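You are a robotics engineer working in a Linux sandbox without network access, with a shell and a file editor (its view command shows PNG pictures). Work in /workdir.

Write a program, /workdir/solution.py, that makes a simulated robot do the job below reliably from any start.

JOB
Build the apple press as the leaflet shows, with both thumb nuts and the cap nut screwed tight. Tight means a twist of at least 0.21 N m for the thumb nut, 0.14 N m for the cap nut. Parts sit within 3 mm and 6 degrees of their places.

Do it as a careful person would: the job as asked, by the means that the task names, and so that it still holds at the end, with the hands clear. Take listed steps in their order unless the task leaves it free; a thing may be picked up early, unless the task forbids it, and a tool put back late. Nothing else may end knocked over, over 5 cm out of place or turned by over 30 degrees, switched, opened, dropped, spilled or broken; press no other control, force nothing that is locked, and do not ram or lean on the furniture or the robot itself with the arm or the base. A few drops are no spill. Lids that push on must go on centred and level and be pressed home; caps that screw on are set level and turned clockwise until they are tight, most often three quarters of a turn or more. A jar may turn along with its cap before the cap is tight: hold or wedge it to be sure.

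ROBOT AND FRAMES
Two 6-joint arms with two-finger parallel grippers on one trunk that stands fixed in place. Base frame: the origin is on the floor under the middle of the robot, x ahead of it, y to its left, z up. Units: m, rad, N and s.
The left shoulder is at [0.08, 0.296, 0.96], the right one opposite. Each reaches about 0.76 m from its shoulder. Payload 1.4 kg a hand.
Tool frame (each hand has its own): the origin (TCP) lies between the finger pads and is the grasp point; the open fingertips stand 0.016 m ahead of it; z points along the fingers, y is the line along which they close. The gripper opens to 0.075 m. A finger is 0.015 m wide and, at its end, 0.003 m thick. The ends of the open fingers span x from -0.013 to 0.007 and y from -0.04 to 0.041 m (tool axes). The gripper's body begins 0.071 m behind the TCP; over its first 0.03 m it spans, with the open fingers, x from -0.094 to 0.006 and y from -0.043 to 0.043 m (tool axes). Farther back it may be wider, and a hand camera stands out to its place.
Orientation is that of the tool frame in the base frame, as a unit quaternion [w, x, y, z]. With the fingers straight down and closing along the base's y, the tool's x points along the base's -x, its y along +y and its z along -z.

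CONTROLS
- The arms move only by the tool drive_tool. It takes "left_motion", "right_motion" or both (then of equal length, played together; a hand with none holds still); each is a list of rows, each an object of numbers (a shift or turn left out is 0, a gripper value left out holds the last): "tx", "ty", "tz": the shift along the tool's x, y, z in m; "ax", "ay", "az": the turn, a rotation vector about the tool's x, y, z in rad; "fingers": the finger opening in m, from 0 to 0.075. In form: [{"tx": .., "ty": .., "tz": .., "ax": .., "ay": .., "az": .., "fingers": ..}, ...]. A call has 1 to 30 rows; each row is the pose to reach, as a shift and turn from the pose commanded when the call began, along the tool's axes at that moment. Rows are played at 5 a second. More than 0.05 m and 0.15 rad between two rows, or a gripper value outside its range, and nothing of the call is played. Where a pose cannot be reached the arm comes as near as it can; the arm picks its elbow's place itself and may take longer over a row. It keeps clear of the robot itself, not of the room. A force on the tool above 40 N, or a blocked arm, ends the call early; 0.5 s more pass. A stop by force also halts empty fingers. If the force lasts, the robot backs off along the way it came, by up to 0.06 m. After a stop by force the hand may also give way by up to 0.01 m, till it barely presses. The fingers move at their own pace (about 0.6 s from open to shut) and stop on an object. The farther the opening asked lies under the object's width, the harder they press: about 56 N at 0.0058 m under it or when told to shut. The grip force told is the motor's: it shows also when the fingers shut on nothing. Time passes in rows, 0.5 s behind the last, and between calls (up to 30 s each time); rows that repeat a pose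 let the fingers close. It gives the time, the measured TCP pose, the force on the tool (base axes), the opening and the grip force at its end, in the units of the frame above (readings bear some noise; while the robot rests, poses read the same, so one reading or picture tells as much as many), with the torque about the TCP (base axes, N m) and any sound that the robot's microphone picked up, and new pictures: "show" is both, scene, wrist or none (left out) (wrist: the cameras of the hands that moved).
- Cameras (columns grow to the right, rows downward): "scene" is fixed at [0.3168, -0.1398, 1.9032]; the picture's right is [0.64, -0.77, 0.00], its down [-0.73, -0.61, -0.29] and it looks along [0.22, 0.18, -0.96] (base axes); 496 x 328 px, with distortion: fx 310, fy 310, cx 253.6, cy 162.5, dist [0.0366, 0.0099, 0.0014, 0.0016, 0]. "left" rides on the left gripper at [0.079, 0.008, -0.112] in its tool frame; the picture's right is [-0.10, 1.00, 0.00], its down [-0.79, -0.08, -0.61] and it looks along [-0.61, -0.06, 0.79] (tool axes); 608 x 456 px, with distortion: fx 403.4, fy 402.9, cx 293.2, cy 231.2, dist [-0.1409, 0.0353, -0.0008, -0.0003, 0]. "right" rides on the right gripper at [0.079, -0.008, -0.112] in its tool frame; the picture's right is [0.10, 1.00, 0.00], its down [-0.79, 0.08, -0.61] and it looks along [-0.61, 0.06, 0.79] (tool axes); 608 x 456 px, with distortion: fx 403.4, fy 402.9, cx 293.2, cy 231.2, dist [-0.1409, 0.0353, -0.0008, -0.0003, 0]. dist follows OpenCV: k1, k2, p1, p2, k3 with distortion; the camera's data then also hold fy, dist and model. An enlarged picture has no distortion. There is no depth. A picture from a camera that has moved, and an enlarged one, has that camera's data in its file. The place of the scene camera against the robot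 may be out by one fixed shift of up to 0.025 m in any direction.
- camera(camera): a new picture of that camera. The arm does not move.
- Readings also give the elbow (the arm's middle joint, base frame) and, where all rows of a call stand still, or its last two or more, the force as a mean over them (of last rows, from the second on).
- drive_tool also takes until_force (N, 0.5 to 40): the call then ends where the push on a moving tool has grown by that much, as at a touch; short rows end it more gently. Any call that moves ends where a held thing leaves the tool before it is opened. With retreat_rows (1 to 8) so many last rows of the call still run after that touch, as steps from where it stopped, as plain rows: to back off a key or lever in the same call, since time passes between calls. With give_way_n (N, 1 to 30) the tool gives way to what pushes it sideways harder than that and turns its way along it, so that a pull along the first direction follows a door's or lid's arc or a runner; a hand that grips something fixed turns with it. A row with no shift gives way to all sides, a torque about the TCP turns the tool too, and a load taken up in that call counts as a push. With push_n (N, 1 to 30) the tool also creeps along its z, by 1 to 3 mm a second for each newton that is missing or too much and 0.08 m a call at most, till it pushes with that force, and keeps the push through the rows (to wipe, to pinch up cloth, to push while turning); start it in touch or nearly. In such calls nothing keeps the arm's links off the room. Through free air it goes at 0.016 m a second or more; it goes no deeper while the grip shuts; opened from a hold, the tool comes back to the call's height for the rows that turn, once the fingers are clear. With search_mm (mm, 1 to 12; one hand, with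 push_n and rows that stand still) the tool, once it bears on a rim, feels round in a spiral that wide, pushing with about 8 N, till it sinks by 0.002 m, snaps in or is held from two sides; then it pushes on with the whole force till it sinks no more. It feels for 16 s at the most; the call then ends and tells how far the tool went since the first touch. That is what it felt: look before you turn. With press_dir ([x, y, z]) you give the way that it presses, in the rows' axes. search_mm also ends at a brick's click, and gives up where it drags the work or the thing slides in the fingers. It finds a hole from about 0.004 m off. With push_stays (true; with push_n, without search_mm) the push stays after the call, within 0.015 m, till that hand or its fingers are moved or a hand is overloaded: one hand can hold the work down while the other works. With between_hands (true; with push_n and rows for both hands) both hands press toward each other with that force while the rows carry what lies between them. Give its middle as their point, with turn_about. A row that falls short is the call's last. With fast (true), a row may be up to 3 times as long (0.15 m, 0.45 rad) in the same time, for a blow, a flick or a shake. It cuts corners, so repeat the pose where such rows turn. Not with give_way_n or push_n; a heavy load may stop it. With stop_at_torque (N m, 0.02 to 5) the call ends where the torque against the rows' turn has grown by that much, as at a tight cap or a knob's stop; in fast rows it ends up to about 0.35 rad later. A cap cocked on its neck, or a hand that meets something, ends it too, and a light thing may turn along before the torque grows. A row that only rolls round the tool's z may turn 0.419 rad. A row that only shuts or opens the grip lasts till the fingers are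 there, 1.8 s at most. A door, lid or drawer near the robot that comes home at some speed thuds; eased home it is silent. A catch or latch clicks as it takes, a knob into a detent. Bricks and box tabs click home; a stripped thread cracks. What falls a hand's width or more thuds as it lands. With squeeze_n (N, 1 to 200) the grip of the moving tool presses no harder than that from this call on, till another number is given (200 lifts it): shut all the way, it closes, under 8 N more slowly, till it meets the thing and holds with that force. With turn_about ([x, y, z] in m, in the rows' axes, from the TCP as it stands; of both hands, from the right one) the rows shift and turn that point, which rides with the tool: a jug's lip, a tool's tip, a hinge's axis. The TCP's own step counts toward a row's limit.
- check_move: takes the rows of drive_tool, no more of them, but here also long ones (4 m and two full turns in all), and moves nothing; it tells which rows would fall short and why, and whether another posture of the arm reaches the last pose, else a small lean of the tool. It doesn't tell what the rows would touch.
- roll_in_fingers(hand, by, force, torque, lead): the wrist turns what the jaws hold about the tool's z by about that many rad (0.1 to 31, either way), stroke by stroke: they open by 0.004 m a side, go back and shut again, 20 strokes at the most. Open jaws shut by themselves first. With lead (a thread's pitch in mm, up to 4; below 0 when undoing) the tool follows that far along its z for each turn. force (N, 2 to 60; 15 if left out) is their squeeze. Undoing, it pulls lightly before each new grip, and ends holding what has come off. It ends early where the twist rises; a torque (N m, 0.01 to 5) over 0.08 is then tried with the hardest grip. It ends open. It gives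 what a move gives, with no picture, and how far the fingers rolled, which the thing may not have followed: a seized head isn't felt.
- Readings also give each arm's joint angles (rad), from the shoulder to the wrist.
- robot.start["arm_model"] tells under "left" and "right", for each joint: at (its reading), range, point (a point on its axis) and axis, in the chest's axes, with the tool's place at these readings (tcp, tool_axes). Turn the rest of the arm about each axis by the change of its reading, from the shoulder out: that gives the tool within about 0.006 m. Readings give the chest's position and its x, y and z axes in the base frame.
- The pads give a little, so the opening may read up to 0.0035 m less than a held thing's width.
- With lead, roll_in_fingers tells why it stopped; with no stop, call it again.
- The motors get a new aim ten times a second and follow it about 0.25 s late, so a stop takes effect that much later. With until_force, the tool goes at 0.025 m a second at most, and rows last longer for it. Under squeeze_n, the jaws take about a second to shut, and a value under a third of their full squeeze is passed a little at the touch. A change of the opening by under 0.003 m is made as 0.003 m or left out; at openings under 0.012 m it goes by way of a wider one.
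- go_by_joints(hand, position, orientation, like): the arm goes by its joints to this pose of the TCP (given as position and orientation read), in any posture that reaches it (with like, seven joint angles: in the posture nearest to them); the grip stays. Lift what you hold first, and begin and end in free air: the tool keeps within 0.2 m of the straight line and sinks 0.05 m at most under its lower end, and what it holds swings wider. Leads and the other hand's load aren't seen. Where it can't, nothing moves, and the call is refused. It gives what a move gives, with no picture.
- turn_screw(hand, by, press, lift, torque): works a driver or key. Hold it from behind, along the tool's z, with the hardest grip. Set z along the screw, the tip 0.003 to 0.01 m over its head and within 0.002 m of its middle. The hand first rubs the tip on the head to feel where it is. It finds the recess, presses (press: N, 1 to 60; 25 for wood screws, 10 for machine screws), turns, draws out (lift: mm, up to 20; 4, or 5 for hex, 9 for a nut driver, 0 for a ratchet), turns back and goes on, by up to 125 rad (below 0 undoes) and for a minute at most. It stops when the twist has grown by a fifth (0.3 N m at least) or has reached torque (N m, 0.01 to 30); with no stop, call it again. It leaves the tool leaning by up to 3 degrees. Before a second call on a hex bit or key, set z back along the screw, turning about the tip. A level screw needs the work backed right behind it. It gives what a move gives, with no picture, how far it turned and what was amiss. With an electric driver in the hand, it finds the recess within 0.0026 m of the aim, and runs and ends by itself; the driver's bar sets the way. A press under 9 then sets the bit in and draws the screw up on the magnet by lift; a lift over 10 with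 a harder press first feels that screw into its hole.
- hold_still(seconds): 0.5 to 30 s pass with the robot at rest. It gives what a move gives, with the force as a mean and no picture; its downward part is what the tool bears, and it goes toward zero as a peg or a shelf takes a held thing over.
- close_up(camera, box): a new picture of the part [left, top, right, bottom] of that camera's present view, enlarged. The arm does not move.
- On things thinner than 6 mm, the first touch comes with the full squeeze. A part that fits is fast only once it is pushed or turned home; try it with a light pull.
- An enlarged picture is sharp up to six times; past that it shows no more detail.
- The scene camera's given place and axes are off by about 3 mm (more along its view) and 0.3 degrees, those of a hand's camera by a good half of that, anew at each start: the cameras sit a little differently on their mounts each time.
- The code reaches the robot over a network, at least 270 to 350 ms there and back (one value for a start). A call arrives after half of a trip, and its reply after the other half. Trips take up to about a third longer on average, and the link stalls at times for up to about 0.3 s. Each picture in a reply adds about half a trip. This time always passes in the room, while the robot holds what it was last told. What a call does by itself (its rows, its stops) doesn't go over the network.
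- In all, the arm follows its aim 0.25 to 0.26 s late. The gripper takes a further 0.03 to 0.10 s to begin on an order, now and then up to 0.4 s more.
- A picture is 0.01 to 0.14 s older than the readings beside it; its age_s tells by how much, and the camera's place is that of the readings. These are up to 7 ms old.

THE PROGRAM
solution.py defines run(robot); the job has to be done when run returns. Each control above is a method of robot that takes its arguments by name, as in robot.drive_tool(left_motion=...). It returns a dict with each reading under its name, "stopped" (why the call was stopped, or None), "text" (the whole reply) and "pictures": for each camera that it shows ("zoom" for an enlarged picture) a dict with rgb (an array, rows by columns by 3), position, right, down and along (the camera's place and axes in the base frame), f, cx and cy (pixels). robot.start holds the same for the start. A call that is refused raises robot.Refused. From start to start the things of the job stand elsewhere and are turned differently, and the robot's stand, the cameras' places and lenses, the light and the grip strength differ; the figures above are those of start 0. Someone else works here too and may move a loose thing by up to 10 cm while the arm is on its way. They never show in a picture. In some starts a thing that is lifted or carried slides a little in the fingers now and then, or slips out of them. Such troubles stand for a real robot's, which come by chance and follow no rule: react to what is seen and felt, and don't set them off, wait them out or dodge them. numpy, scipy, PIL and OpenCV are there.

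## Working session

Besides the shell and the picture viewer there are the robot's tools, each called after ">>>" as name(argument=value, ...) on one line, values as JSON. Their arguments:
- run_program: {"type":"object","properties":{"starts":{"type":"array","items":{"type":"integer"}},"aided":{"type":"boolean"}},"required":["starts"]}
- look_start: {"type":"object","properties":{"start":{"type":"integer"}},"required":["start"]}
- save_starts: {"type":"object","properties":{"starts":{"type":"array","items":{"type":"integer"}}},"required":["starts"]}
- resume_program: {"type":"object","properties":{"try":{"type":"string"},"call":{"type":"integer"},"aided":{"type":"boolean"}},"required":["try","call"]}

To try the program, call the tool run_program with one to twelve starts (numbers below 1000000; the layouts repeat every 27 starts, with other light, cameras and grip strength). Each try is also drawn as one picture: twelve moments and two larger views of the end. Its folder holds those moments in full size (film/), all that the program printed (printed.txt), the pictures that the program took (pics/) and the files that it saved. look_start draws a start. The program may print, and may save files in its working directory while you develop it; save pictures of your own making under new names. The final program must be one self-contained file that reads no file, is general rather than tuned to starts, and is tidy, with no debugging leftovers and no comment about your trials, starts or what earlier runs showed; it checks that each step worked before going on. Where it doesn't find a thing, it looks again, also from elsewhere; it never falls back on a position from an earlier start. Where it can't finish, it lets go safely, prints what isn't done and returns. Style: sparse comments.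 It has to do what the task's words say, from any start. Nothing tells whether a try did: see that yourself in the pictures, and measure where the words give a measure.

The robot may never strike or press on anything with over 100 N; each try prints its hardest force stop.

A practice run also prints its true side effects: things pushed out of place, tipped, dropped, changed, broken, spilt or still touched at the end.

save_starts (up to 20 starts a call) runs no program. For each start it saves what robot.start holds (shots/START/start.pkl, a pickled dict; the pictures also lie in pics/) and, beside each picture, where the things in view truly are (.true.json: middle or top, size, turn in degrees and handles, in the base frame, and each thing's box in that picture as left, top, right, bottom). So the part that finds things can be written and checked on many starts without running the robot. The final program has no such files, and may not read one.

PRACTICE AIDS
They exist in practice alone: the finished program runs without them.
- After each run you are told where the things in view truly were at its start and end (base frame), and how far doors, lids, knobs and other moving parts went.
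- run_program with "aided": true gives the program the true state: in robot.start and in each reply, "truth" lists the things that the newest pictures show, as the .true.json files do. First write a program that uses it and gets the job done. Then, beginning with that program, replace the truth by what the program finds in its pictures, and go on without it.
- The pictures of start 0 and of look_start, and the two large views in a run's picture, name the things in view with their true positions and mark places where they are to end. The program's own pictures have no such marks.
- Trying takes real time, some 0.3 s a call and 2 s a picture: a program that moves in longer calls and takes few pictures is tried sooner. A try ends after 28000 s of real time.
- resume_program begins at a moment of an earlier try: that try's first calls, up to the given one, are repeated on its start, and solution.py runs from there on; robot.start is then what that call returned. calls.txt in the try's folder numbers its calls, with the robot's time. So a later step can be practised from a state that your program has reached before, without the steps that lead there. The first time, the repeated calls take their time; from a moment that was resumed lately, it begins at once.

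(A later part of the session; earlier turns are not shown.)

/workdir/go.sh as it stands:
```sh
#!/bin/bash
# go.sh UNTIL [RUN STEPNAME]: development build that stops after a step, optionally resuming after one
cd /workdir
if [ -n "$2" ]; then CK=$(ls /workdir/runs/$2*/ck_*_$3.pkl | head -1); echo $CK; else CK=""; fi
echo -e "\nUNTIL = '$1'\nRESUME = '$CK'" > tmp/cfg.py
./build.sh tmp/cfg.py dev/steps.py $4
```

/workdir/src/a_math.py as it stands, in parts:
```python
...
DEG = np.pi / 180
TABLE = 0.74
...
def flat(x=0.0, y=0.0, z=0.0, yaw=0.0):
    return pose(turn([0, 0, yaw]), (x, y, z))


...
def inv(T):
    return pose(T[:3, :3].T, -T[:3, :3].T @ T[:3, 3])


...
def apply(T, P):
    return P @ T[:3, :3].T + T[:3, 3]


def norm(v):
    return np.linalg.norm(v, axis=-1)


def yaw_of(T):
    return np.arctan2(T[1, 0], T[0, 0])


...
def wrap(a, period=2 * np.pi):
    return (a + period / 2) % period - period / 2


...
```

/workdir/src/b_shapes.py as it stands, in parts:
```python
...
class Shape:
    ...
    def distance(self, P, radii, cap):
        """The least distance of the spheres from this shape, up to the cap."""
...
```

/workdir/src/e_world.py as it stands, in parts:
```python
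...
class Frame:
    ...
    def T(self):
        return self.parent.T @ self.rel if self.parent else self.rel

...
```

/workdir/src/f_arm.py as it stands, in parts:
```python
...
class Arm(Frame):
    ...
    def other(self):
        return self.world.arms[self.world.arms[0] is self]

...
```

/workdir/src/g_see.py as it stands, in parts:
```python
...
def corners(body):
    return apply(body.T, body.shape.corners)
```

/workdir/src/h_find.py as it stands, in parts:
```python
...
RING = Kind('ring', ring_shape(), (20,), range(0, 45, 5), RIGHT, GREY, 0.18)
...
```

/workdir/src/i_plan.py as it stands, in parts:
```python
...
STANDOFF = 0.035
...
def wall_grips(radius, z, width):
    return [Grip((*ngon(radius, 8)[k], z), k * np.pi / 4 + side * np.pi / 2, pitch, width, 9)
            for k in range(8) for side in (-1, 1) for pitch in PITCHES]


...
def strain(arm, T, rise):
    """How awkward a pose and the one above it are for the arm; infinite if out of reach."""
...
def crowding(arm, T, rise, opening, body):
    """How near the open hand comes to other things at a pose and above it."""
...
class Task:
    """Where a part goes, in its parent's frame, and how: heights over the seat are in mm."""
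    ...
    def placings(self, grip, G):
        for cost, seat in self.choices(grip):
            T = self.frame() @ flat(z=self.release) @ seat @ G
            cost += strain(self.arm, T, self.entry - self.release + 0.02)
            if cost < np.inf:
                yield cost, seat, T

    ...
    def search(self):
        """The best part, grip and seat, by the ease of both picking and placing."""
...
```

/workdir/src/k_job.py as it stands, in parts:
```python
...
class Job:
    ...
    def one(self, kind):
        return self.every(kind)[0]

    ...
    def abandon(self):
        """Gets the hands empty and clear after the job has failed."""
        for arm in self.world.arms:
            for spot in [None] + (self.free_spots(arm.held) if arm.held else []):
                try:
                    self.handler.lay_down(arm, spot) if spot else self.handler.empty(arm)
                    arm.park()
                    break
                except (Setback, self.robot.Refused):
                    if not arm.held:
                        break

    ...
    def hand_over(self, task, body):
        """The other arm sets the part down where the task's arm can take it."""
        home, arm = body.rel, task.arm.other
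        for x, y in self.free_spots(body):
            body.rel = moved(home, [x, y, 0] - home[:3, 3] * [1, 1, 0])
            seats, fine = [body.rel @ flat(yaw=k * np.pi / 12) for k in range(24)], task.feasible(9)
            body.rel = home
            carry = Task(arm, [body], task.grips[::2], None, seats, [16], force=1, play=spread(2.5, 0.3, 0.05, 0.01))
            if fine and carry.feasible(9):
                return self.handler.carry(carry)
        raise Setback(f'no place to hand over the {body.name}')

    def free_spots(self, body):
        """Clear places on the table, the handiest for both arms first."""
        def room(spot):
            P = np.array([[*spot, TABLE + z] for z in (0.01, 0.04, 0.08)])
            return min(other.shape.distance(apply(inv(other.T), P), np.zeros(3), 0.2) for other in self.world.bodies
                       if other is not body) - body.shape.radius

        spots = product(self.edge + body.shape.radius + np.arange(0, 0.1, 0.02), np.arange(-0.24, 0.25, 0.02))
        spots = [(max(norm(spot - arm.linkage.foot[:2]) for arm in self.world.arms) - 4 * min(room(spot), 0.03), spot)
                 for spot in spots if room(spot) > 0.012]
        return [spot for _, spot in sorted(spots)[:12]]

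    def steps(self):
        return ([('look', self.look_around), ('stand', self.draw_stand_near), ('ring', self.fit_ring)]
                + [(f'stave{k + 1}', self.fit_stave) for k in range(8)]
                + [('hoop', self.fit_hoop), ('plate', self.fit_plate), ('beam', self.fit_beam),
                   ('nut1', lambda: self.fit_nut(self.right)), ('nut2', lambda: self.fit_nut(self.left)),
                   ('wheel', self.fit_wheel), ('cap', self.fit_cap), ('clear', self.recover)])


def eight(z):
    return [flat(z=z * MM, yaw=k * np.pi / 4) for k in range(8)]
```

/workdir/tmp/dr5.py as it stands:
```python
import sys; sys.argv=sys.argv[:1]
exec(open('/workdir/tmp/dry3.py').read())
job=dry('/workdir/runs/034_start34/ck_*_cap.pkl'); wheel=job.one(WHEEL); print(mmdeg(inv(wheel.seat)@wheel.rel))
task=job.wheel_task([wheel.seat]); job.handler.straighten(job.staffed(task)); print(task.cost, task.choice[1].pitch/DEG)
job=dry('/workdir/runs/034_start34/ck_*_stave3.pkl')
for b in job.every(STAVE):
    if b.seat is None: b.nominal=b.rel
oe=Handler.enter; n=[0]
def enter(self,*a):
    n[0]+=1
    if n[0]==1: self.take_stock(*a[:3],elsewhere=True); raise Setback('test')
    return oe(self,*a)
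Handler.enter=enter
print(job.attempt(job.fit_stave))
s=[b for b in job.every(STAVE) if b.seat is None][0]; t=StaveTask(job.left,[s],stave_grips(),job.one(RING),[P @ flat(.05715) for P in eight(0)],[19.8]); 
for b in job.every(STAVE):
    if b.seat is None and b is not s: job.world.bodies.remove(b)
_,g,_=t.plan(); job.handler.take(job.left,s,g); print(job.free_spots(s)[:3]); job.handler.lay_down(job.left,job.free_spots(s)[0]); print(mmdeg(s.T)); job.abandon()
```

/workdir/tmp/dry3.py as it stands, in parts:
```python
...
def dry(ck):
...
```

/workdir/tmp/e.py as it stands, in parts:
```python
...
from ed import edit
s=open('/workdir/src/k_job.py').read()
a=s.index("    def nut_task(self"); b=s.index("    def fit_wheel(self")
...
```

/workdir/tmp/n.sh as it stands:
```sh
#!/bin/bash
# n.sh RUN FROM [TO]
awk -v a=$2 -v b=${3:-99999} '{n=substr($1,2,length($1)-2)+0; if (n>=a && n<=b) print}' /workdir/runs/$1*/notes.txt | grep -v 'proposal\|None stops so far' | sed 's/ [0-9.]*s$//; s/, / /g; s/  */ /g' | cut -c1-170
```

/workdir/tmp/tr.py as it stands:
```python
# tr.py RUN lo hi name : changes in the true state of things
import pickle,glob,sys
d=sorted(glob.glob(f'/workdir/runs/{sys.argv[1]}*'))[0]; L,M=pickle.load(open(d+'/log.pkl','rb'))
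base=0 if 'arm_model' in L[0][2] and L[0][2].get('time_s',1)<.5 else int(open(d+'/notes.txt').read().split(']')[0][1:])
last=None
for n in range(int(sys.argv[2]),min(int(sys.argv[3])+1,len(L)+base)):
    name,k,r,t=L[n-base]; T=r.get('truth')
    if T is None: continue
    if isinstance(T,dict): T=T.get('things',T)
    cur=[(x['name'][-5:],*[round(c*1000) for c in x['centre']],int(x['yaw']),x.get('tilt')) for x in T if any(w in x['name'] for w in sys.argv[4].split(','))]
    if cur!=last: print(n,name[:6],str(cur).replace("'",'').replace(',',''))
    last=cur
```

```bash
cd /workdir && python - <<'EOF'
import sys,re; sys.path.insert(0,'dev')
s=open('src/k_job.py').read()
a=s.index('    def free_spots('); b=s.index('    def steps(')
s=s[:a]+'''    def free_spots(self, body, arms):
        """Clear places on the table, the handiest for these arms first."""
        radius = norm((corners(body) - apply(body.T, body.shape.centre))[:, :2]).max()

        def room(spot):
            P = np.array([[*spot, TABLE + z] for z in (0.01, 0.04, 0.08)])
            return min(other.shape.distance(apply(inv(other.T), P), np.zeros(3), 0.2) for other in self.world.bodies
                       if other is not body) - radius

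        spots = product(np.arange(self.edge + radius, 0.6, 0.02), np.arange(-0.4, 0.31, 0.02))
        spots = [(max(norm(spot - arm.linkage.foot[:2]) for arm in arms) - 4 * min(room(spot), 0.04), spot)
                 for spot in spots if room(spot) > 0.012]
        return [spot for _, spot in sorted(spots)[:12]]

'''+s[b:]
s=s.replace("in self.free_spots(body):","in self.free_spots(body, self.world.arms):").replace("self.free_spots(arm.held)","self.free_spots(arm.held, [arm])")
open('src/k_job.py','w').write(s)
EOF
sed -i 's/free_spots(s)/free_spots(s,[job.left])/g' tmp/dr5.py; ./go.sh stave4; cd tmp/w1 && python ../dr5.py 2>&1 | grep -v "trim\|error \[\|drive_tool" | cut -c1-150 | tail -4
```

```text
[33] 0s reach miss [-0.   0.4  1. ] [-0.0, -0.0, -0.1]
[34] 0s closed 13.0 of 14.0 0
[(np.float64(0.39264724403063156), np.float64(0.12000000000000044)), (np.float64(0.39264724403063156), np.float64(0.14000000000000046)), (np.float64(0
[385.5, 124.3, 734.0, -0.4, 1.5, -91.0]
```

>>> run_program(starts=[2,4,5,6,10,11,13,14,15,17,18,21], aided=true)

```text
start 2: the program ran to its end; ended at 394 s after 183 calls; force stops 0; side effects: none; picture: runs/035_start2/film.png
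truly, at the start (base frame, m): press stand middle [0.617, -0.055, 0.846], turned -94.0 degrees; socket ring middle [0.711, -0.261, 0.75], turned -90.0 degrees; oak stave middle [0.452, 0.342, 0.805], turned -91.0 degrees; oak stave middle [0.522, 0.34, 0.805], turned -91.0 degrees; oak stave middle [0.451, 0.292, 0.805], turned -91.0 degrees; oak stave middle [0.521, 0.29, 0.805], turned -91.0 degrees; oak stave middle [0.52, 0.24, 0.805], turned -91.0 degrees; oak stave middle [0.45, 0.242, 0.805], turned -91.0 degrees; oak stave middle [0.449, 0.192, 0.805], turned -91.0 degrees; oak stave middle [0.519, 0.19, 0.805], turned -91.0 degrees; basket hoop middle [0.706, -0.456, 0.753], turned -106.0 degrees; pressing plate middle [0.438, -0.17, 0.774], turned -92.0 degrees; press beam middle [0.673, 0.234, 0.808], turned -124.0 degrees; hand wheel middle [0.445, -0.399, 0.747], turned -82.0 degrees; thumb nut middle [0.514, -0.266, 0.748], turned -73.0 degrees; thumb nut middle [0.608, -0.304, 0.748], turned -107.0 degrees
truly, at the end (base frame, m): press stand middle [0.481, -0.019, 0.846], turned -100.0 degrees; socket ring middle [0.492, -0.021, 0.79], turned -100.0 degrees; oak stave middle [0.452, 0.342, 0.805], turned -91.0 degrees; oak stave middle [0.548, -0.03, 0.835], turned 170.0 degrees; oak stave middle [0.451, 0.292, 0.805], turned -91.0 degrees; oak stave middle [0.538, 0.012, 0.835], turned -145.0 degrees; oak stave middle [0.482, -0.077, 0.835], turned -99.0 degrees; oak stave middle [0.45, 0.242, 0.805], turned -91.0 degrees; oak stave middle [0.449, 0.192, 0.805], turned -91.0 degrees; oak stave middle [0.524, -0.067, 0.835], turned -55.0 degrees; basket hoop middle [0.706, -0.456, 0.753], turned -106.0 degrees; pressing plate middle [0.438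, -0.17, 0.774], turned -92.0 degrees; press beam middle [0.673, 0.234, 0.808], turned -124.0 degrees; hand wheel middle [0.445, -0.399, 0.747], turned -82.0 degrees; thumb nut middle [0.514, -0.266, 0.748], turned -73.0 degrees; thumb nut middle [0.608, -0.304, 0.748], turned -107.0 degrees
[74] 169s   placed ring [-0.3, 0.4, 0.0, 0.1, -0.4, 0.4]
[107] 235s   placed stave [-0.1, -0.3, -0.5, -0.3, -0.0, 0.1]
[134] 295s   placed stave [0.5, -0.2, 0.0, 0.1, -0.1, -0.0]
[159] 346s   placed stave [-0.3, 0.2, -0.5, 0.0, -0.2, 0.3]
[183] 392s   placed stave [0.1, -0.4, -0.1, -0.1, -0.0, -0.1]
[183] 392s END stave4 real 901

start 4: the program ran to its end; ended at 373 s after 170 calls; force stops 0; side effects: none; picture: runs/035_start4/film.png
truly, at the start (base frame, m): press stand middle [0.619, 0.008, 0.846], turned -82.0 degrees; socket ring middle [0.718, -0.226, 0.75], turned -101.0 degrees; oak stave middle [0.471, 0.368, 0.805], turned -102.0 degrees; oak stave middle [0.54, 0.353, 0.805], turned -102.0 degrees; oak stave middle [0.461, 0.319, 0.805], turned -102.0 degrees; oak stave middle [0.529, 0.304, 0.805], turned -102.0 degrees; oak stave middle [0.519, 0.255, 0.805], turned -102.0 degrees; oak stave middle [0.45, 0.27, 0.805], turned -102.0 degrees; oak stave middle [0.44, 0.221, 0.805], turned -102.0 degrees; oak stave middle [0.508, 0.206, 0.805], turned -102.0 degrees; basket hoop middle [0.72, -0.407, 0.753], turned -118.0 degrees; pressing plate middle [0.451, -0.209, 0.774], turned -91.0 degrees; press beam middle [0.681, 0.298, 0.808], turned -80.0 degrees; hand wheel middle [0.444, -0.366, 0.747], turned -81.0 degrees; thumb nut middle [0.538, -0.219, 0.748], turned -70.0 degrees; thumb nut middle [0.598, -0.195, 0.748], turned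 -106.0 degrees
truly, at the end (base frame, m): press stand middle [0.469, -0.005, 0.846], turned -83.0 degrees; socket ring middle [0.48, -0.003, 0.79], turned -83.0 degrees; oak stave middle [0.471, 0.368, 0.805], turned -102.0 degrees; oak stave middle [0.525, -0.038, 0.835], turned 141.0 degrees; oak stave middle [0.461, 0.319, 0.805], turned -102.0 degrees; oak stave middle [0.536, 0.004, 0.835], turned -173.0 degrees; oak stave middle [0.486, -0.06, 0.835], turned -83.0 degrees; oak stave middle [0.45, 0.27, 0.805], turned -102.0 degrees; oak stave middle [0.44, 0.221, 0.805], turned -102.0 degrees; oak stave middle [0.515, 0.042, 0.835], turned -128.0 degrees; basket hoop middle [0.72, -0.407, 0.753], turned -118.0 degrees; pressing plate middle [0.451, -0.209, 0.774], turned -91.0 degrees; press beam middle [0.681, 0.298, 0.808], turned -80.0 degrees; hand wheel middle [0.444, -0.366, 0.747], turned -81.0 degrees; thumb nut middle [0.538, -0.219, 0.748], turned -70.0 degrees; thumb nut middle [0.598, -0.195, 0.748], turned -106.0 degrees
[69] 158s   placed ring [0.8, -0.0, 0.2, -0.2, -0.1, -0.0]
[93] 216s   placed stave [0.1, -0.1, -0.3, 0.3, 0.0, -0.8]
[116] 264s   placed stave [-0.3, -0.2, -0.5, -0.1, 0.0, -0.2]
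[142] 320s   placed stave [-0.6, 0.7, -0.3, 0.3, -0.2, 0.7]
[170] 372s   placed stave [0.1, -0.3, -0.2, -0.0, -0.4, -0.1]
[170] 372s END stave4 real 827

start 5: the program ran to its end; ended at 409 s after 178 calls; force stops 0; side effects: none; picture: runs/035_start5/film.png
truly, at the start (base frame, m): press stand middle [0.555, -0.007, 0.846], turned -94.0 degrees; socket ring middle [0.601, -0.227, 0.75], turned -97.0 degrees; oak stave middle [0.423, 0.337, 0.805], turned -99.0 degrees; oak stave middle [0.492, 0.326, 0.805], turned -99.0 degrees; oak stave middle [0.415, 0.288, 0.805], turned -99.0 degrees; oak stave middle [0.484, 0.277, 0.805], turned -99.0 degrees; oak stave middle [0.476, 0.227, 0.805], turned -99.0 degrees; oak stave middle [0.407, 0.239, 0.805], turned -99.0 degrees; oak stave middle [0.399, 0.189, 0.805], turned -99.0 degrees; oak stave middle [0.468, 0.178, 0.805], turned -99.0 degrees; basket hoop middle [0.549, -0.448, 0.753], turned -101.0 degrees; pressing plate middle [0.357, -0.134, 0.774], turned -87.0 degrees; press beam middle [0.647, 0.295, 0.808], turned -83.0 degrees; hand wheel middle [0.385, -0.34, 0.747], turned -72.0 degrees; thumb nut middle [0.447, -0.214, 0.748], turned -78.0 degrees; thumb nut middle [0.49, -0.27, 0.748], turned -90.0 degrees
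truly, at the end (base frame, m): press stand middle [0.49, -0.009, 0.846], turned -91.0 degrees; socket ring middle [0.501, -0.009, 0.79], turned -46.0 degrees; oak stave middle [0.423, 0.337, 0.805], turned -99.0 degrees; oak stave middle [0.54, -0.05, 0.835], turned 134.0 degrees; oak stave middle [0.415, 0.288, 0.805], turned -99.0 degrees; oak stave middle [0.5, -0.066, 0.835], turned -91.0 degrees; oak stave middle [0.542, 0.03, 0.835], turned -136.0 degrees; oak stave middle [0.407, 0.239, 0.805], turned -99.0 degrees; oak stave middle [0.399, 0.189, 0.805], turned -99.0 degrees; oak stave middle [0.558, -0.011, 0.835], turned 179.0 degrees; basket hoop middle [0.549, -0.448, 0.753], turned -101.0 degrees; pressing plate middle [0.357, -0.134, 0.774], turned -87.0 degrees; press beam middle [0.647, 0.295, 0.808], turned -83.0 degrees; hand wheel middle [0.385, -0.34, 0.747], turned -72.0 degrees; thumb nut middle [0.447, -0.214, 0.748], turned -78.0 degrees; thumb nut middle [0.49, -0.27, 0.748], turned -90.0 degrees
[69] 169s   placed ring [-0.0, -0.7, -0.0, -0.3, 0.1, -0.1]
[102] 241s   placed stave [0.3, 0.1, -0.5, 0.5, -0.1, -0.4]
[127] 295s   placed stave [-0.2, -0.3, -0.0, 0.1, -0.2, -0.0]
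[151] 347s   placed stave [-0.8, 0.5, -0.5, 0.0, -0.2, 0.0]
[178] 407s   placed stave [0.1, -0.3, -0.2, 0.0, -0.1, 0.2]
[178] 407s END stave4 real 862

start 6: the program ran to its end; ended at 374 s after 162 calls; force stops 0; side effects: none; picture: runs/035_start6/film.png
truly, at the start (base frame, m): press stand middle [0.55, 0.013, 0.846], turned -82.0 degrees; socket ring middle [0.667, -0.218, 0.75], turned -90.0 degrees; oak stave middle [0.404, 0.369, 0.805], turned -105.0 degrees; oak stave middle [0.472, 0.351, 0.805], turned -105.0 degrees; oak stave middle [0.391, 0.321, 0.805], turned -105.0 degrees; oak stave middle [0.459, 0.303, 0.805], turned -105.0 degrees; oak stave middle [0.446, 0.254, 0.805], turned -105.0 degrees; oak stave middle [0.378, 0.272, 0.805], turned -105.0 degrees; oak stave middle [0.366, 0.224, 0.805], turned -105.0 degrees; oak stave middle [0.433, 0.206, 0.805], turned -105.0 degrees; basket hoop middle [0.648, -0.405, 0.753], turned -124.0 degrees; pressing plate middle [0.37, -0.193, 0.774], turned -73.0 degrees; press beam middle [0.723, 0.257, 0.808], turned -90.0 degrees; hand wheel middle [0.39, -0.342, 0.747], turned -78.0 degrees; thumb nut middle [0.514, -0.213, 0.748], turned -84.0 degrees; thumb nut middle [0.545, -0.266, 0.748], turned -74.0 degrees
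truly, at the end (base frame, m): press stand middle [0.491, 0.001, 0.846], turned -82.0 degrees; socket ring middle [0.502, 0.003, 0.79], turned -82.0 degrees; oak stave middle [0.404, 0.369, 0.805], turned -105.0 degrees; oak stave middle [0.547, -0.03, 0.835], turned 143.0 degrees; oak stave middle [0.391, 0.321, 0.805], turned -105.0 degrees; oak stave middle [0.558, 0.011, 0.835], turned -172.0 degrees; oak stave middle [0.51, -0.053, 0.835], turned -81.0 degrees; oak stave middle [0.378, 0.272, 0.805], turned -105.0 degrees; oak stave middle [0.365, 0.224, 0.805], turned -105.0 degrees; oak stave middle [0.535, 0.049, 0.835], turned -126.0 degrees; basket hoop middle [0.648, -0.405, 0.753], turned -124.0 degrees; pressing plate middle [0.37, -0.193, 0.774], turned -73.0 degrees; press beam middle [0.723, 0.257, 0.808], turned -90.0 degrees; hand wheel middle [0.39, -0.342, 0.747], turned -78.0 degrees; thumb nut middle [0.545, -0.266, 0.748], turned -74.0 degrees; cap nut middle [0.526, -0.316, 0.751], turned -97.0 degrees
[67] 157s   placed ring [-0.5, 0.0, -0.0, -0.0, -0.2, 0.1]
[92] 219s   placed stave [0.3, 0.1, -0.6, 0.4, -0.0, -0.2]
[113] 263s   placed stave [-0.1, -0.0, -0.3, 0.0, -0.0, -0.0]
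[139] 318s   placed stave [-0.6, -0.1, -0.6, -0.1, -0.2, 0.3]
[162] 373s   placed stave [0.1, -0.1, 0.0, 0.0, -0.1, 0.2]
[162] 373s END stave4 real 841

start 10: the program ran to its end; ended at 382 s after 171 calls; force stops 0; side effects: none; picture: runs/035_start10/film.png
truly, at the start (base frame, m): press stand middle [0.615, 0.006, 0.846], turned -93.0 degrees; socket ring middle [0.663, -0.213, 0.75], turned -77.0 degrees; oak stave middle [0.382, 0.369, 0.805], turned -101.0 degrees; oak stave middle [0.451, 0.356, 0.805], turned -101.0 degrees; oak stave middle [0.373, 0.32, 0.805], turned -101.0 degrees; oak stave middle [0.442, 0.307, 0.805], turned -101.0 degrees; oak stave middle [0.433, 0.258, 0.805], turned -101.0 degrees; oak stave middle [0.364, 0.271, 0.805], turned -101.0 degrees; oak stave middle [0.355, 0.222, 0.805], turned -101.0 degrees; oak stave middle [0.423, 0.209, 0.805], turned -101.0 degrees; basket hoop middle [0.677, -0.395, 0.753], turned -82.0 degrees; pressing plate middle [0.402, -0.148, 0.774], turned -81.0 degrees; press beam middle [0.61, 0.306, 0.808], turned -114.0 degrees; hand wheel middle [0.391, -0.338, 0.747], turned -80.0 degrees; thumb nut middle [0.524, -0.193, 0.748], turned -112.0 degrees; thumb nut middle [0.482, -0.256, 0.748], turned -90.0 degrees
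truly, at the end (base frame, m): press stand middle [0.488, 0.009, 0.846], turned -91.0 degrees; socket ring middle [0.499, 0.01, 0.79], turned -46.0 degrees; oak stave middle [0.382, 0.369, 0.805], turned -101.0 degrees; oak stave middle [0.539, -0.031, 0.835], turned 134.0 degrees; oak stave middle [0.373, 0.32, 0.805], turned -101.0 degrees; oak stave middle [0.556, 0.009, 0.835], turned 179.0 degrees; oak stave middle [0.499, -0.047, 0.835], turned -90.0 degrees; oak stave middle [0.364, 0.271, 0.805], turned -101.0 degrees; oak stave middle [0.355, 0.222, 0.805], turned -101.0 degrees; oak stave middle [0.539, 0.049, 0.835], turned -135.0 degrees; basket hoop middle [0.677, -0.395, 0.753], turned -82.0 degrees; pressing plate middle [0.402, -0.148, 0.774], turned -81.0 degrees; press beam middle [0.61, 0.306, 0.808], turned -114.0 degrees; hand wheel middle [0.391, -0.338, 0.747], turned -80.0 degrees; thumb nut middle [0.524, -0.193, 0.748], turned -112.0 degrees; thumb nut middle [0.482, -0.256, 0.748], turned -90.0 degrees
[73] 164s   placed ring [0.0, -0.1, -0.1, -0.4, -0.1, -0.1]
[99] 223s   placed stave [0.2, 0.3, -0.3, 0.2, 0.0, -0.1]
[124] 274s   placed stave [0.2, -0.2, -0.3, -0.0, -0.1, -0.2]
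[149] 328s   placed stave [-0.5, 0.1, -0.4, 0.1, -0.3, 0.4]
[171] 380s   placed stave [0.4, -0.3, -0.1, 0.0, -0.1, 0.1]
[171] 380s END stave4 real 853

start 11: the program ran to its end; ended at 350 s after 161 calls; force stops 0; side effects: none; picture: runs/035_start11/film.png
truly, at the start (base frame, m): press stand middle [0.616, 0.041, 0.846], turned -90.0 degrees; socket ring middle [0.696, -0.207, 0.75], turned -80.0 degrees; oak stave middle [0.417, 0.368, 0.805], turned -96.0 degrees; oak stave middle [0.487, 0.36, 0.805], turned -96.0 degrees; oak stave middle [0.412, 0.318, 0.805], turned -96.0 degrees; oak stave middle [0.482, 0.31, 0.805], turned -96.0 degrees; oak stave middle [0.476, 0.261, 0.805], turned -96.0 degrees; oak stave middle [0.407, 0.268, 0.805], turned -96.0 degrees; oak stave middle [0.401, 0.218, 0.805], turned -96.0 degrees; oak stave middle [0.471, 0.211, 0.805], turned -96.0 degrees; basket hoop middle [0.722, -0.388, 0.753], turned -113.0 degrees; pressing plate middle [0.432, -0.128, 0.774], turned -90.0 degrees; press beam middle [0.728, 0.313, 0.808], turned -101.0 degrees; hand wheel middle [0.441, -0.321, 0.747], turned -75.0 degrees; thumb nut middle [0.554, -0.147, 0.748], turned -79.0 degrees; thumb nut middle [0.531, -0.212, 0.748], turned -113.0 degrees
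truly, at the end (base frame, m): press stand middle [0.503, 0.028, 0.846], turned -85.0 degrees; socket ring middle [0.514, 0.029, 0.79], turned -39.0 degrees; oak stave middle [0.417, 0.368, 0.805], turned -96.0 degrees; oak stave middle [0.558, -0.007, 0.835], turned 140.0 degrees; oak stave middle [0.412, 0.318, 0.805], turned -96.0 degrees; oak stave middle [0.57, 0.035, 0.835], turned -174.0 degrees; oak stave middle [0.55, 0.074, 0.835], turned -129.0 degrees; oak stave middle [0.406, 0.268, 0.805], turned -96.0 degrees; oak stave middle [0.401, 0.218, 0.805], turned -96.0 degrees; oak stave middle [0.519, -0.027, 0.835], turned -84.0 degrees; basket hoop middle [0.722, -0.388, 0.753], turned -113.0 degrees; pressing plate middle [0.432, -0.128, 0.774], turned -90.0 degrees; press beam middle [0.728, 0.313, 0.808], turned -101.0 degrees; hand wheel middle [0.441, -0.321, 0.747], turned -75.0 degrees; thumb nut middle [0.554, -0.147, 0.748], turned -79.0 degrees; thumb nut middle [0.531, -0.212, 0.748], turned -113.0 degrees
[66] 152s   placed ring [0.3, 0.1, -0.1, -0.2, 0.0, -0.3]
[89] 206s   placed stave [0.1, 0.3, -0.4, 0.3, -0.1, -0.3]
[112] 251s   placed stave [0.3, -0.2, -0.5, 0.0, -0.1, -0.1]
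[136] 302s   placed stave [-0.6, 0.1, -0.2, 0.4, -0.1, 0.9]
[161] 349s   placed stave [0.1, -0.5, -0.2, -0.1, -0.1, 0.3]
[161] 349s END stave4 real 795

start 13: the program ran to its end; ended at 353 s after 158 calls; force stops 0; side effects: none; picture: runs/035_start13/film.png
truly, at the start (base frame, m): press stand middle [0.655, -0.006, 0.846], turned -101.0 degrees; socket ring middle [0.659, -0.233, 0.75], turned -94.0 degrees; oak stave middle [0.431, 0.351, 0.805], turned -82.0 degrees; oak stave middle [0.501, 0.361, 0.805], turned -82.0 degrees; oak stave middle [0.438, 0.302, 0.805], turned -82.0 degrees; oak stave middle [0.508, 0.312, 0.805], turned -82.0 degrees; oak stave middle [0.515, 0.262, 0.805], turned -82.0 degrees; oak stave middle [0.445, 0.252, 0.805], turned -82.0 degrees; oak stave middle [0.452, 0.203, 0.805], turned -82.0 degrees; oak stave middle [0.522, 0.213, 0.805], turned -82.0 degrees; basket hoop middle [0.665, -0.405, 0.753], turned -84.0 degrees; pressing plate middle [0.44, -0.168, 0.774], turned -77.0 degrees; press beam middle [0.64, 0.304, 0.808], turned -93.0 degrees; hand wheel middle [0.449, -0.362, 0.747], turned -86.0 degrees; thumb nut middle [0.534, -0.216, 0.748], turned -96.0 degrees; thumb nut middle [0.554, -0.278, 0.748], turned -82.0 degrees
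truly, at the end (base frame, m): press stand middle [0.489, -0.009, 0.846], turned -94.0 degrees; socket ring middle [0.5, -0.009, 0.79], turned -94.0 degrees; oak stave middle [0.432, 0.351, 0.805], turned -82.0 degrees; oak stave middle [0.542, 0.029, 0.835], turned -139.0 degrees; oak stave middle [0.439, 0.302, 0.805], turned -82.0 degrees; oak stave middle [0.496, -0.066, 0.835], turned -93.0 degrees; oak stave middle [0.557, -0.012, 0.835], turned -4.0 degrees; oak stave middle [0.445, 0.252, 0.805], turned -82.0 degrees; oak stave middle [0.452, 0.203, 0.805], turned -82.0 degrees; oak stave middle [0.537, -0.052, 0.835], turned -49.0 degrees; basket hoop middle [0.665, -0.405, 0.753], turned -84.0 degrees; pressing plate middle [0.44, -0.168, 0.774], turned -77.0 degrees; press beam middle [0.64, 0.304, 0.808], turned -93.0 degrees; hand wheel middle [0.449, -0.362, 0.747], turned -86.0 degrees; thumb nut middle [0.534, -0.216, 0.748], turned -96.0 degrees; thumb nut middle [0.554, -0.278, 0.748], turned -82.0 degrees
[67] 159s   placed ring [0.1, 0.5, 0.2, -0.3, -0.2, 0.2]
[90] 208s   placed stave [0.2, -0.1, -0.7, -0.0, -0.0, -0.2]
[112] 261s   placed stave [-0.3, 0.3, 0.2, -0.0, -0.0, -0.1]
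[136] 310s   placed stave [-0.4, -0.3, -0.3, 0.0, -0.2, 0.6]
[158] 352s   placed stave [0.7, -0.2, -0.1, 0.1, -0.2, -0.3]
[158] 352s END stave4 real 770

start 14: the program ran to its end; ended at 383 s after 177 calls; force stops 0; side effects: none; picture: runs/035_start14/film.png
truly, at the start (base frame, m): press stand middle [0.616, -0.036, 0.846], turned -86.0 degrees; socket ring middle [0.67, -0.269, 0.75], turned -105.0 degrees; oak stave middle [0.461, 0.291, 0.805], turned -88.0 degrees; oak stave middle [0.531, 0.294, 0.805], turned -88.0 degrees; oak stave middle [0.463, 0.241, 0.805], turned -88.0 degrees; oak stave middle [0.533, 0.244, 0.805], turned -88.0 degrees; oak stave middle [0.535, 0.194, 0.805], turned -88.0 degrees; oak stave middle [0.465, 0.191, 0.805], turned -88.0 degrees; oak stave middle [0.467, 0.141, 0.805], turned -88.0 degrees; oak stave middle [0.537, 0.144, 0.805], turned -88.0 degrees; basket hoop middle [0.691, -0.441, 0.753], turned -98.0 degrees; pressing plate middle [0.432, -0.202, 0.774], turned -106.0 degrees; press beam middle [0.667, 0.254, 0.808], turned -122.0 degrees; hand wheel middle [0.434, -0.407, 0.747], turned -72.0 degrees; thumb nut middle [0.549, -0.203, 0.748], turned -96.0 degrees; thumb nut middle [0.55, -0.267, 0.748], turned -86.0 degrees
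truly, at the end (base frame, m): press stand middle [0.5, -0.013, 0.846], turned -97.0 degrees; socket ring middle [0.511, -0.014, 0.79], turned -97.0 degrees; oak stave middle [0.461, 0.291, 0.805], turned -88.0 degrees; oak stave middle [0.556, 0.021, 0.835], turned -142.0 degrees; oak stave middle [0.463, 0.241, 0.805], turned -88.0 degrees; oak stave middle [0.504, -0.07, 0.835], turned -97.0 degrees; oak stave middle [0.568, -0.02, 0.835], turned -7.0 degrees; oak stave middle [0.465, 0.191, 0.805], turned -88.0 degrees; oak stave middle [0.467, 0.141, 0.805], turned -88.0 degrees; oak stave middle [0.546, -0.058, 0.835], turned -52.0 degrees; basket hoop middle [0.691, -0.441, 0.753], turned -98.0 degrees; pressing plate middle [0.432, -0.202, 0.774], turned -106.0 degrees; press beam middle [0.667, 0.254, 0.808], turned -122.0 degrees; hand wheel middle [0.434, -0.407, 0.747], turned -72.0 degrees; thumb nut middle [0.549, -0.203, 0.748], turned -96.0 degrees; thumb nut middle [0.55, -0.267, 0.748], turned -86.0 degrees
[68] 158s   placed ring [0.9, -0.4, -0.0, -0.2, -0.1, -0.1]
[92] 209s   placed stave [-0.3, -0.3, -0.2, 0.0, 0.1, -0.6]
[124] 278s   placed stave [-0.4, 0.2, 0.2, -0.1, -0.1, -0.2]
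[150] 331s   placed stave [-0.3, -0.1, -0.3, 0.0, -0.1, 0.0]
[177] 382s   placed stave [0.2, 0.3, -0.2, 0.0, -0.2, -0.6]
[177] 382s END stave4 real 829

start 15: the program ran to its end; ended at 357 s after 174 calls; force stops 0; side effects: none; picture: runs/035_start15/film.png
truly, at the start (base frame, m): press stand middle [0.615, 0.002, 0.846], turned -81.0 degrees; socket ring middle [0.689, -0.231, 0.75], turned -80.0 degrees; oak stave middle [0.463, 0.356, 0.805], turned -117.0 degrees; oak stave middle [0.526, 0.325, 0.805], turned -117.0 degrees; oak stave middle [0.441, 0.312, 0.805], turned -117.0 degrees; oak stave middle [0.503, 0.28, 0.805], turned -117.0 degrees; oak stave middle [0.481, 0.236, 0.805], turned -117.0 degrees; oak stave middle [0.418, 0.267, 0.805], turned -117.0 degrees; oak stave middle [0.396, 0.222, 0.805], turned -117.0 degrees; oak stave middle [0.458, 0.191, 0.805], turned -117.0 degrees; basket hoop middle [0.656, -0.44, 0.753], turned -117.0 degrees; pressing plate middle [0.375, -0.153, 0.774], turned -95.0 degrees; press beam middle [0.666, 0.289, 0.808], turned -87.0 degrees; hand wheel middle [0.378, -0.365, 0.747], turned -68.0 degrees; thumb nut middle [0.461, -0.154, 0.748], turned -67.0 degrees; thumb nut middle [0.534, -0.192, 0.748], turned -124.0 degrees
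truly, at the end (base frame, m): press stand middle [0.476, -0.006, 0.846], turned -84.0 degrees; socket ring middle [0.487, -0.004, 0.79], turned -39.0 degrees; oak stave middle [0.463, 0.356, 0.805], turned -117.0 degrees; oak stave middle [0.531, -0.04, 0.835], turned 140.0 degrees; oak stave middle [0.44, 0.312, 0.805], turned -117.0 degrees; oak stave middle [0.544, 0.002, 0.835], turned -174.0 degrees; oak stave middle [0.493, -0.061, 0.835], turned -84.0 degrees; oak stave middle [0.418, 0.267, 0.805], turned -117.0 degrees; oak stave middle [0.396, 0.222, 0.805], turned -117.0 degrees; oak stave middle [0.523, 0.04, 0.835], turned -129.0 degrees; basket hoop middle [0.656, -0.44, 0.753], turned -117.0 degrees; pressing plate middle [0.375, -0.153, 0.774], turned -95.0 degrees; press beam middle [0.666, 0.289, 0.808], turned -87.0 degrees; hand wheel middle [0.378, -0.365, 0.747], turned -68.0 degrees; thumb nut middle [0.461, -0.154, 0.748], turned -67.0 degrees; thumb nut middle [0.534, -0.192, 0.748], turned -124.0 degrees
[70] 151s   placed ring [0.3, -0.5, 0.0, -0.2, -0.1, -0.3]
[93] 202s   placed stave [0.4, 0.0, -0.3, 0.2, -0.1, -0.2]
[119] 249s   placed stave [-0.1, -0.2, -0.5, -0.1, -0.0, -0.5]
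[152] 314s   placed stave [-0.5, 0.1, -0.7, 0.0, -0.2, 0.3]
[174] 356s   placed stave [-0.2, -0.2, -0.2, 0.0, -0.2, -0.0]
[174] 356s END stave4 real 785

start 17: the program ran to its end; ended at 135 s after 54 calls; force stops 0; side effects: none; picture: runs/035_start17/film.png
truly, at the start (base frame, m): press stand middle [0.59, -0.039, 0.846], turned -97.0 degrees; socket ring middle [0.7, -0.277, 0.75], turned -114.0 degrees; oak stave middle [0.447, 0.341, 0.805], turned -96.0 degrees; oak stave middle [0.516, 0.333, 0.805], turned -96.0 degrees; oak stave middle [0.441, 0.291, 0.805], turned -96.0 degrees; oak stave middle [0.511, 0.284, 0.805], turned -96.0 degrees; oak stave middle [0.506, 0.234, 0.805], turned -96.0 degrees; oak stave middle [0.436, 0.241, 0.805], turned -96.0 degrees; oak stave middle [0.431, 0.191, 0.805], turned -96.0 degrees; oak stave middle [0.501, 0.184, 0.805], turned -96.0 degrees; basket hoop middle [0.711, -0.49, 0.753], turned -129.0 degrees; pressing plate middle [0.411, -0.226, 0.774], turned -86.0 degrees; press beam middle [0.715, 0.213, 0.808], turned -60.0 degrees; hand wheel middle [0.457, -0.421, 0.747], turned -90.0 degrees; thumb nut middle [0.547, -0.211, 0.748], turned -89.0 degrees; thumb nut middle [0.557, -0.276, 0.748], turned -106.0 degrees
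truly, at the end (base frame, m): press stand middle [0.49, -0.019, 0.846], turned -98.0 degrees; socket ring middle [0.758, -0.306, 0.75], turned -114.0 degrees; oak stave middle [0.447, 0.341, 0.805], turned -96.0 degrees; oak stave middle [0.516, 0.333, 0.805], turned -96.0 degrees; oak stave middle [0.441, 0.291, 0.805], turned -96.0 degrees; oak stave middle [0.511, 0.284, 0.805], turned -96.0 degrees; oak stave middle [0.506, 0.234, 0.805], turned -96.0 degrees; oak stave middle [0.436, 0.241, 0.805], turned -96.0 degrees; oak stave middle [0.431, 0.191, 0.805], turned -96.0 degrees; oak stave middle [0.501, 0.184, 0.805], turned -96.0 degrees; basket hoop middle [0.711, -0.49, 0.753], turned -129.0 degrees; pressing plate middle [0.411, -0.226, 0.774], turned -86.0 degrees; press beam middle [0.715, 0.213, 0.808], turned -60.0 degrees; hand wheel middle [0.457, -0.421, 0.747], turned -90.0 degrees; thumb nut middle [0.547, -0.211, 0.748], turned -89.0 degrees; thumb nut middle [0.557, -0.276, 0.748], turned -106.0 degrees
[46] 111s SETBACK the ring is not where it was reach
[52] 125s SETBACK no place to hand over the ring staffed
[54] 134s SETBACK no place to hand over the ring staffed
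[54] 134s SETBACK no place to hand over the ring staffed
[54] 134s SETBACK no place to hand over the ring staffed
[54] 134s SETBACK no place to hand over the ring staffed
[54] 134s GAVE UP ring no place to hand over the ring
[54] 134s END ring real 297

start 18: the program ran to its end; ended at 350 s after 162 calls; force stops 0; side effects: none; picture: runs/035_start18/film.png
truly, at the start (base frame, m): press stand middle [0.622, -0.055, 0.846], turned -80.0 degrees; socket ring middle [0.71, -0.28, 0.75], turned -102.0 degrees; oak stave middle [0.438, 0.326, 0.805], turned -72.0 degrees; oak stave middle [0.505, 0.348, 0.805], turned -72.0 degrees; oak stave middle [0.453, 0.279, 0.805], turned -72.0 degrees; oak stave middle [0.52, 0.3, 0.805], turned -72.0 degrees; oak stave middle [0.535, 0.253, 0.805], turned -72.0 degrees; oak stave middle [0.469, 0.231, 0.805], turned -72.0 degrees; oak stave middle [0.484, 0.184, 0.805], turned -72.0 degrees; oak stave middle [0.551, 0.205, 0.805], turned -72.0 degrees; basket hoop middle [0.689, -0.468, 0.753], turned -71.0 degrees; pressing plate middle [0.428, -0.219, 0.774], turned -98.0 degrees; press beam middle [0.725, 0.201, 0.808], turned -64.0 degrees; hand wheel middle [0.438, -0.392, 0.747], turned -77.0 degrees; thumb nut middle [0.575, -0.249, 0.748], turned -96.0 degrees; thumb nut middle [0.54, -0.338, 0.748], turned -115.0 degrees
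truly, at the end (base frame, m): press stand middle [0.505, -0.019, 0.846], turned -102.0 degrees; socket ring middle [0.515, -0.021, 0.79], turned -101.0 degrees; oak stave middle [0.438, 0.326, 0.805], turned -72.0 degrees; oak stave middle [0.562, 0.01, 0.835], turned -146.0 degrees; oak stave middle [0.453, 0.279, 0.805], turned -72.0 degrees; oak stave middle [0.504, -0.077, 0.835], turned -101.0 degrees; oak stave middle [0.571, -0.032, 0.835], turned -11.0 degrees; oak stave middle [0.469, 0.231, 0.805], turned -72.0 degrees; oak stave middle [0.484, 0.184, 0.805], turned -72.0 degrees; oak stave middle [0.547, -0.068, 0.835], turned -57.0 degrees; basket hoop middle [0.689, -0.468, 0.753], turned -71.0 degrees; pressing plate middle [0.428, -0.219, 0.774], turned -98.0 degrees; press beam middle [0.725, 0.201, 0.808], turned -64.0 degrees; hand wheel middle [0.438, -0.392, 0.747], turned -77.0 degrees; thumb nut middle [0.575, -0.249, 0.748], turned -96.0 degrees; thumb nut middle [0.54, -0.338, 0.748], turned -115.0 degrees
[66] 148s   placed ring [0.7, 0.0, -0.0, -0.3, 0.1, 0.1]
[88] 194s   placed stave [-0.3, -0.2, -0.5, -0.3, -0.0, -0.3]
[113] 244s   placed stave [-0.4, 0.1, 0.0, -0.3, 0.2, 0.1]
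[138] 294s   placed stave [-0.4, 0.3, -0.2, 0.2, -0.1, 0.5]
[162] 349s   placed stave [0.3, -0.3, -0.1, -0.0, -0.2, -0.2]
[162] 349s END stave4 real 752

start 21: the program ran to its end; ended at 364 s after 164 calls; force stops 0; side effects: none; picture: runs/035_start21/film.png
truly, at the start (base frame, m): press stand middle [0.618, 0.001, 0.846], turned -93.0 degrees; socket ring middle [0.673, -0.214, 0.75], turned -104.0 degrees; oak stave middle [0.339, 0.352, 0.805], turned -91.0 degrees; oak stave middle [0.409, 0.352, 0.805], turned -91.0 degrees; oak stave middle [0.338, 0.302, 0.805], turned -91.0 degrees; oak stave middle [0.408, 0.302, 0.805], turned -91.0 degrees; oak stave middle [0.407, 0.252, 0.805], turned -91.0 degrees; oak stave middle [0.337, 0.252, 0.805], turned -91.0 degrees; oak stave middle [0.337, 0.202, 0.805], turned -91.0 degrees; oak stave middle [0.407, 0.202, 0.805], turned -91.0 degrees; basket hoop middle [0.625, -0.43, 0.753], turned -123.0 degrees; pressing plate middle [0.384, -0.241, 0.774], turned -76.0 degrees; press beam middle [0.61, 0.298, 0.808], turned -118.0 degrees; hand wheel middle [0.39, -0.378, 0.747], turned -83.0 degrees; thumb nut middle [0.496, -0.193, 0.748], turned -119.0 degrees; thumb nut middle [0.507, -0.278, 0.748], turned -123.0 degrees
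truly, at the end (base frame, m): press stand middle [0.488, -0.003, 0.846], turned -89.0 degrees; socket ring middle [0.499, -0.002, 0.79], turned -89.0 degrees; oak stave middle [0.338, 0.352, 0.805], turned -91.0 degrees; oak stave middle [0.556, -0.002, 0.835], turned -180.0 degrees; oak stave middle [0.338, 0.302, 0.805], turned -91.0 degrees; oak stave middle [0.538, 0.038, 0.835], turned -134.0 degrees; oak stave middle [0.5, -0.059, 0.835], turned -90.0 degrees; oak stave middle [0.337, 0.252, 0.805], turned -91.0 degrees; oak stave middle [0.337, 0.202, 0.805], turned -91.0 degrees; oak stave middle [0.539, -0.042, 0.835], turned -44.0 degrees; basket hoop middle [0.625, -0.43, 0.753], turned -123.0 degrees; pressing plate middle [0.384, -0.241, 0.774], turned -76.0 degrees; press beam middle [0.61, 0.298, 0.808], turned -118.0 degrees; hand wheel middle [0.39, -0.378, 0.747], turned -83.0 degrees; thumb nut middle [0.496, -0.193, 0.748], turned -119.0 degrees; thumb nut middle [0.507, -0.278, 0.748], turned -123.0 degrees
[68] 163s   placed ring [0.2, 0.5, 0.0, -0.3, -0.1, -0.1]
[94] 217s   placed stave [-0.3, -0.2, -0.6, -0.3, 0.1, 0.1]
[116] 264s   placed stave [0.0, -0.4, -0.3, -0.0, -0.1, -0.4]
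[141] 318s   placed stave [0.3, 0.0, 0.3, -0.1, -0.4, -0.1]
[164] 363s   placed stave [0.2, -0.3, -0.1, -0.0, -0.0, -0.4]
[164] 363s END stave4 real 800
```

```bash
cd /workdir; tmp/n.sh 035_start17 42 54 | cut -c1-130; cat > tmp/r1.py <<'EOF'
import sys; sys.argv=sys.argv[:1]
exec(open('/workdir/tmp/dry3.py').read())
job=dry('/workdir/runs/035_start17/ck_*_stand.pkl'); ring=job.one(RING); arm=job.right
print(arm.linkage.foot, np.abs(arm.linkage.links), arm.linkage.tool, arm.linkage.range.T)
for xy in ((.72,-.28),(.758,-.306),(.79,-.28),(.82,-.28)):
    ring.rel=flat(*xy,TABLE,-114*DEG); print(xy)
    t=Task(arm,[ring],wall_grips(57.15,19,20.8),job.stand,eight(39.8),[21.4],13)
    for g in t.grips:
        c=strain(arm,ring.T@g.T,STANDOFF)
        if c<np.inf: print('  ',round(wrap(g.heading+yaw_of(ring.T))/DEG),round(g.pitch/DEG),(ring.T@g.T)[:2,3],round(c,1),round(crowding(arm,ring.T@g.T,STANDOFF,g.opening,ring),1),round(min([x[0] for x in t.placings(g,g.T)]+[99]),1))
    print(t.search()[0])
EOF
cd tmp/w1; python ../r1.py
```

```text
[44] 104s see left f403 stand: n=297 q=0.71 s=0.8 ok [-2.4 2.2 -0.2 -0.0 0.1 1.3]
[44] 104s stand at [507.3 -15.1 740.0 0.0 0.0 -96.9] wanted [491.9 -14.7 740.0 0.0 0.0 -98.2]
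[44] 104s STEP ring
[44] 104s plan right ring cost 3.0 pitch 48 width 20.8 [0. 0.057 0.019]
[46] 111s see right f538 ring: n=372 q=0.27 s=5.2 BAD [7.8 0.9 10.7 -0.1 -0.4 0.2]
[46] 111s SETBACK the ring is not where it was reach
[50] 125s see right f403 stand: n=77 q=0.81 s=2.5 ok [0.0 0.7 2.0 -0.1 -0.2 -0.4]
[51] 125s recognise ring q=0.15 s=1.5 share=0.98
[52] 125s check ring q=0.78 s=0.9 share=0.91 -0.01
[52] 125s see right f1203 ring: n=391 q=0.78 s=1.0 ok [-0.1 0.1 0.1 -0.1 -0.1 -0.0]
[52] 125s SETBACK no place to hand over the ring staffed
[54] 134s SETBACK no place to hand over the ring staffed
[54] 134s SETBACK no place to hand over the ring staffed
[54] 134s SETBACK no place to hand over the ring staffed
[54] 134s SETBACK no place to hand over the ring staffed
[54] 134s GAVE UP ring no place to hand over the ring
[54] 134s END ring real 297
[ 0.06  -0.3    0.919] [0.264 0.252 0.074] [0.044 0.    0.166] [[-3.019 -1.536  0.34  -1.536  0.035 -2.059]
 [ 2.583  2.059  3.054  1.536  3.107  2.059]]
(0.72, -0.28)
   -24 48 [ 0.691 -0.33 ] 0.1 0.0 0.0
   -24 55 [ 0.691 -0.33 ] 0.1 inf 0.0
   -24 63 [ 0.691 -0.329] 0.2 inf 0.0
   -24 70 [ 0.69  -0.329] 0.2 inf 0.0
   21 63 [ 0.734 -0.336] 0.2 inf 0.0
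   21 70 [ 0.734 -0.336] 0.2 inf 0.0
   -24 63 [ 0.737 -0.225] 1.8 inf 0.0
   -24 70 [ 0.737 -0.225] 0.4 inf 0.0
   21 48 [ 0.694 -0.229] 0.0 0.0 0.0
   21 55 [ 0.694 -0.229] 0.0 inf 0.0
   21 63 [ 0.693 -0.229] 0.1 inf 0.0
   21 70 [ 0.693 -0.229] 0.1 inf 0.0
   66 70 [ 0.665 -0.263] 2.1 inf 0.0
2.9698287010215667
(0.758, -0.306)
   -24 55 [ 0.729 -0.356] 0.6 0.4 0.0
   -24 63 [ 0.729 -0.355] 0.1 inf 0.0
   -24 70 [ 0.728 -0.355] 0.2 inf 0.0
   21 55 [ 0.732 -0.255] 0.6 0.4 0.0
   21 63 [ 0.731 -0.255] 0.1 inf 0.0
   21 70 [ 0.731 -0.255] 0.1 inf 0.0
4.638818132863616
(0.79, -0.28)
   -24 70 [ 0.76  -0.329] 0.6 inf 0.0
   21 70 [ 0.763 -0.229] 0.5 inf 0.0
inf
(0.82, -0.28)
inf
```

```bash
cd /workdir && for d in runs/035_*; do echo $d $(stat -c %y $d/ck_*_look.pkl | cut -c12-19) $(stat -c %y $d/log.pkl | cut -c12-19); done; python tmp/tr.py 034_start34 0 60 ring | head -5; grep -c "swung to 11.8" runs/035*/notes.txt | sed 's/runs.035_start//;s/.notes.txt//' | tr '\n' ' '; echo; grep -h BAD runs/035*/notes.txt | awk '{print $4,$6,$7,$8,$9,$10}' | tr '\n' ';' | cut -c1-1500
```

```text
runs/035_start10 17:15:47 17:26:40
runs/035_start11 17:16:37 17:26:34
runs/035_start13 17:16:28 17:26:09
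runs/035_start14 17:16:28 17:27:06
runs/035_start15 17:17:15 17:27:08
runs/035_start17 17:17:13 17:19:03
runs/035_start18 17:17:09 17:26:38
runs/035_start2 17:16:02 17:27:26
runs/035_start21 17:16:44 17:26:39
runs/035_start4 17:15:36 17:26:14
runs/035_start5 17:17:18 17:28:27
runs/035_start6 17:15:39 17:26:28
0 start [( ring 667 -221 750 -90 0)]
46 drive_ [( ring 645 -288 750 -92 0)]
10:4 11:4 13:4 14:4 15:4 17:0 18:4 2:4 21:4 4:4 5:4 6:4 
left rack: n=12 q=0.78 s=1.0 BAD;left rack: n=12 q=0.86 s=0.1 BAD;left rack: n=23 q=0.68 s=1.3 BAD;right ring: n=372 q=0.27 s=5.2 BAD;left stave: n=20 q=0.69 s=3.2 BAD;left rack: n=27 q=0.64 s=1.0 BAD;
```

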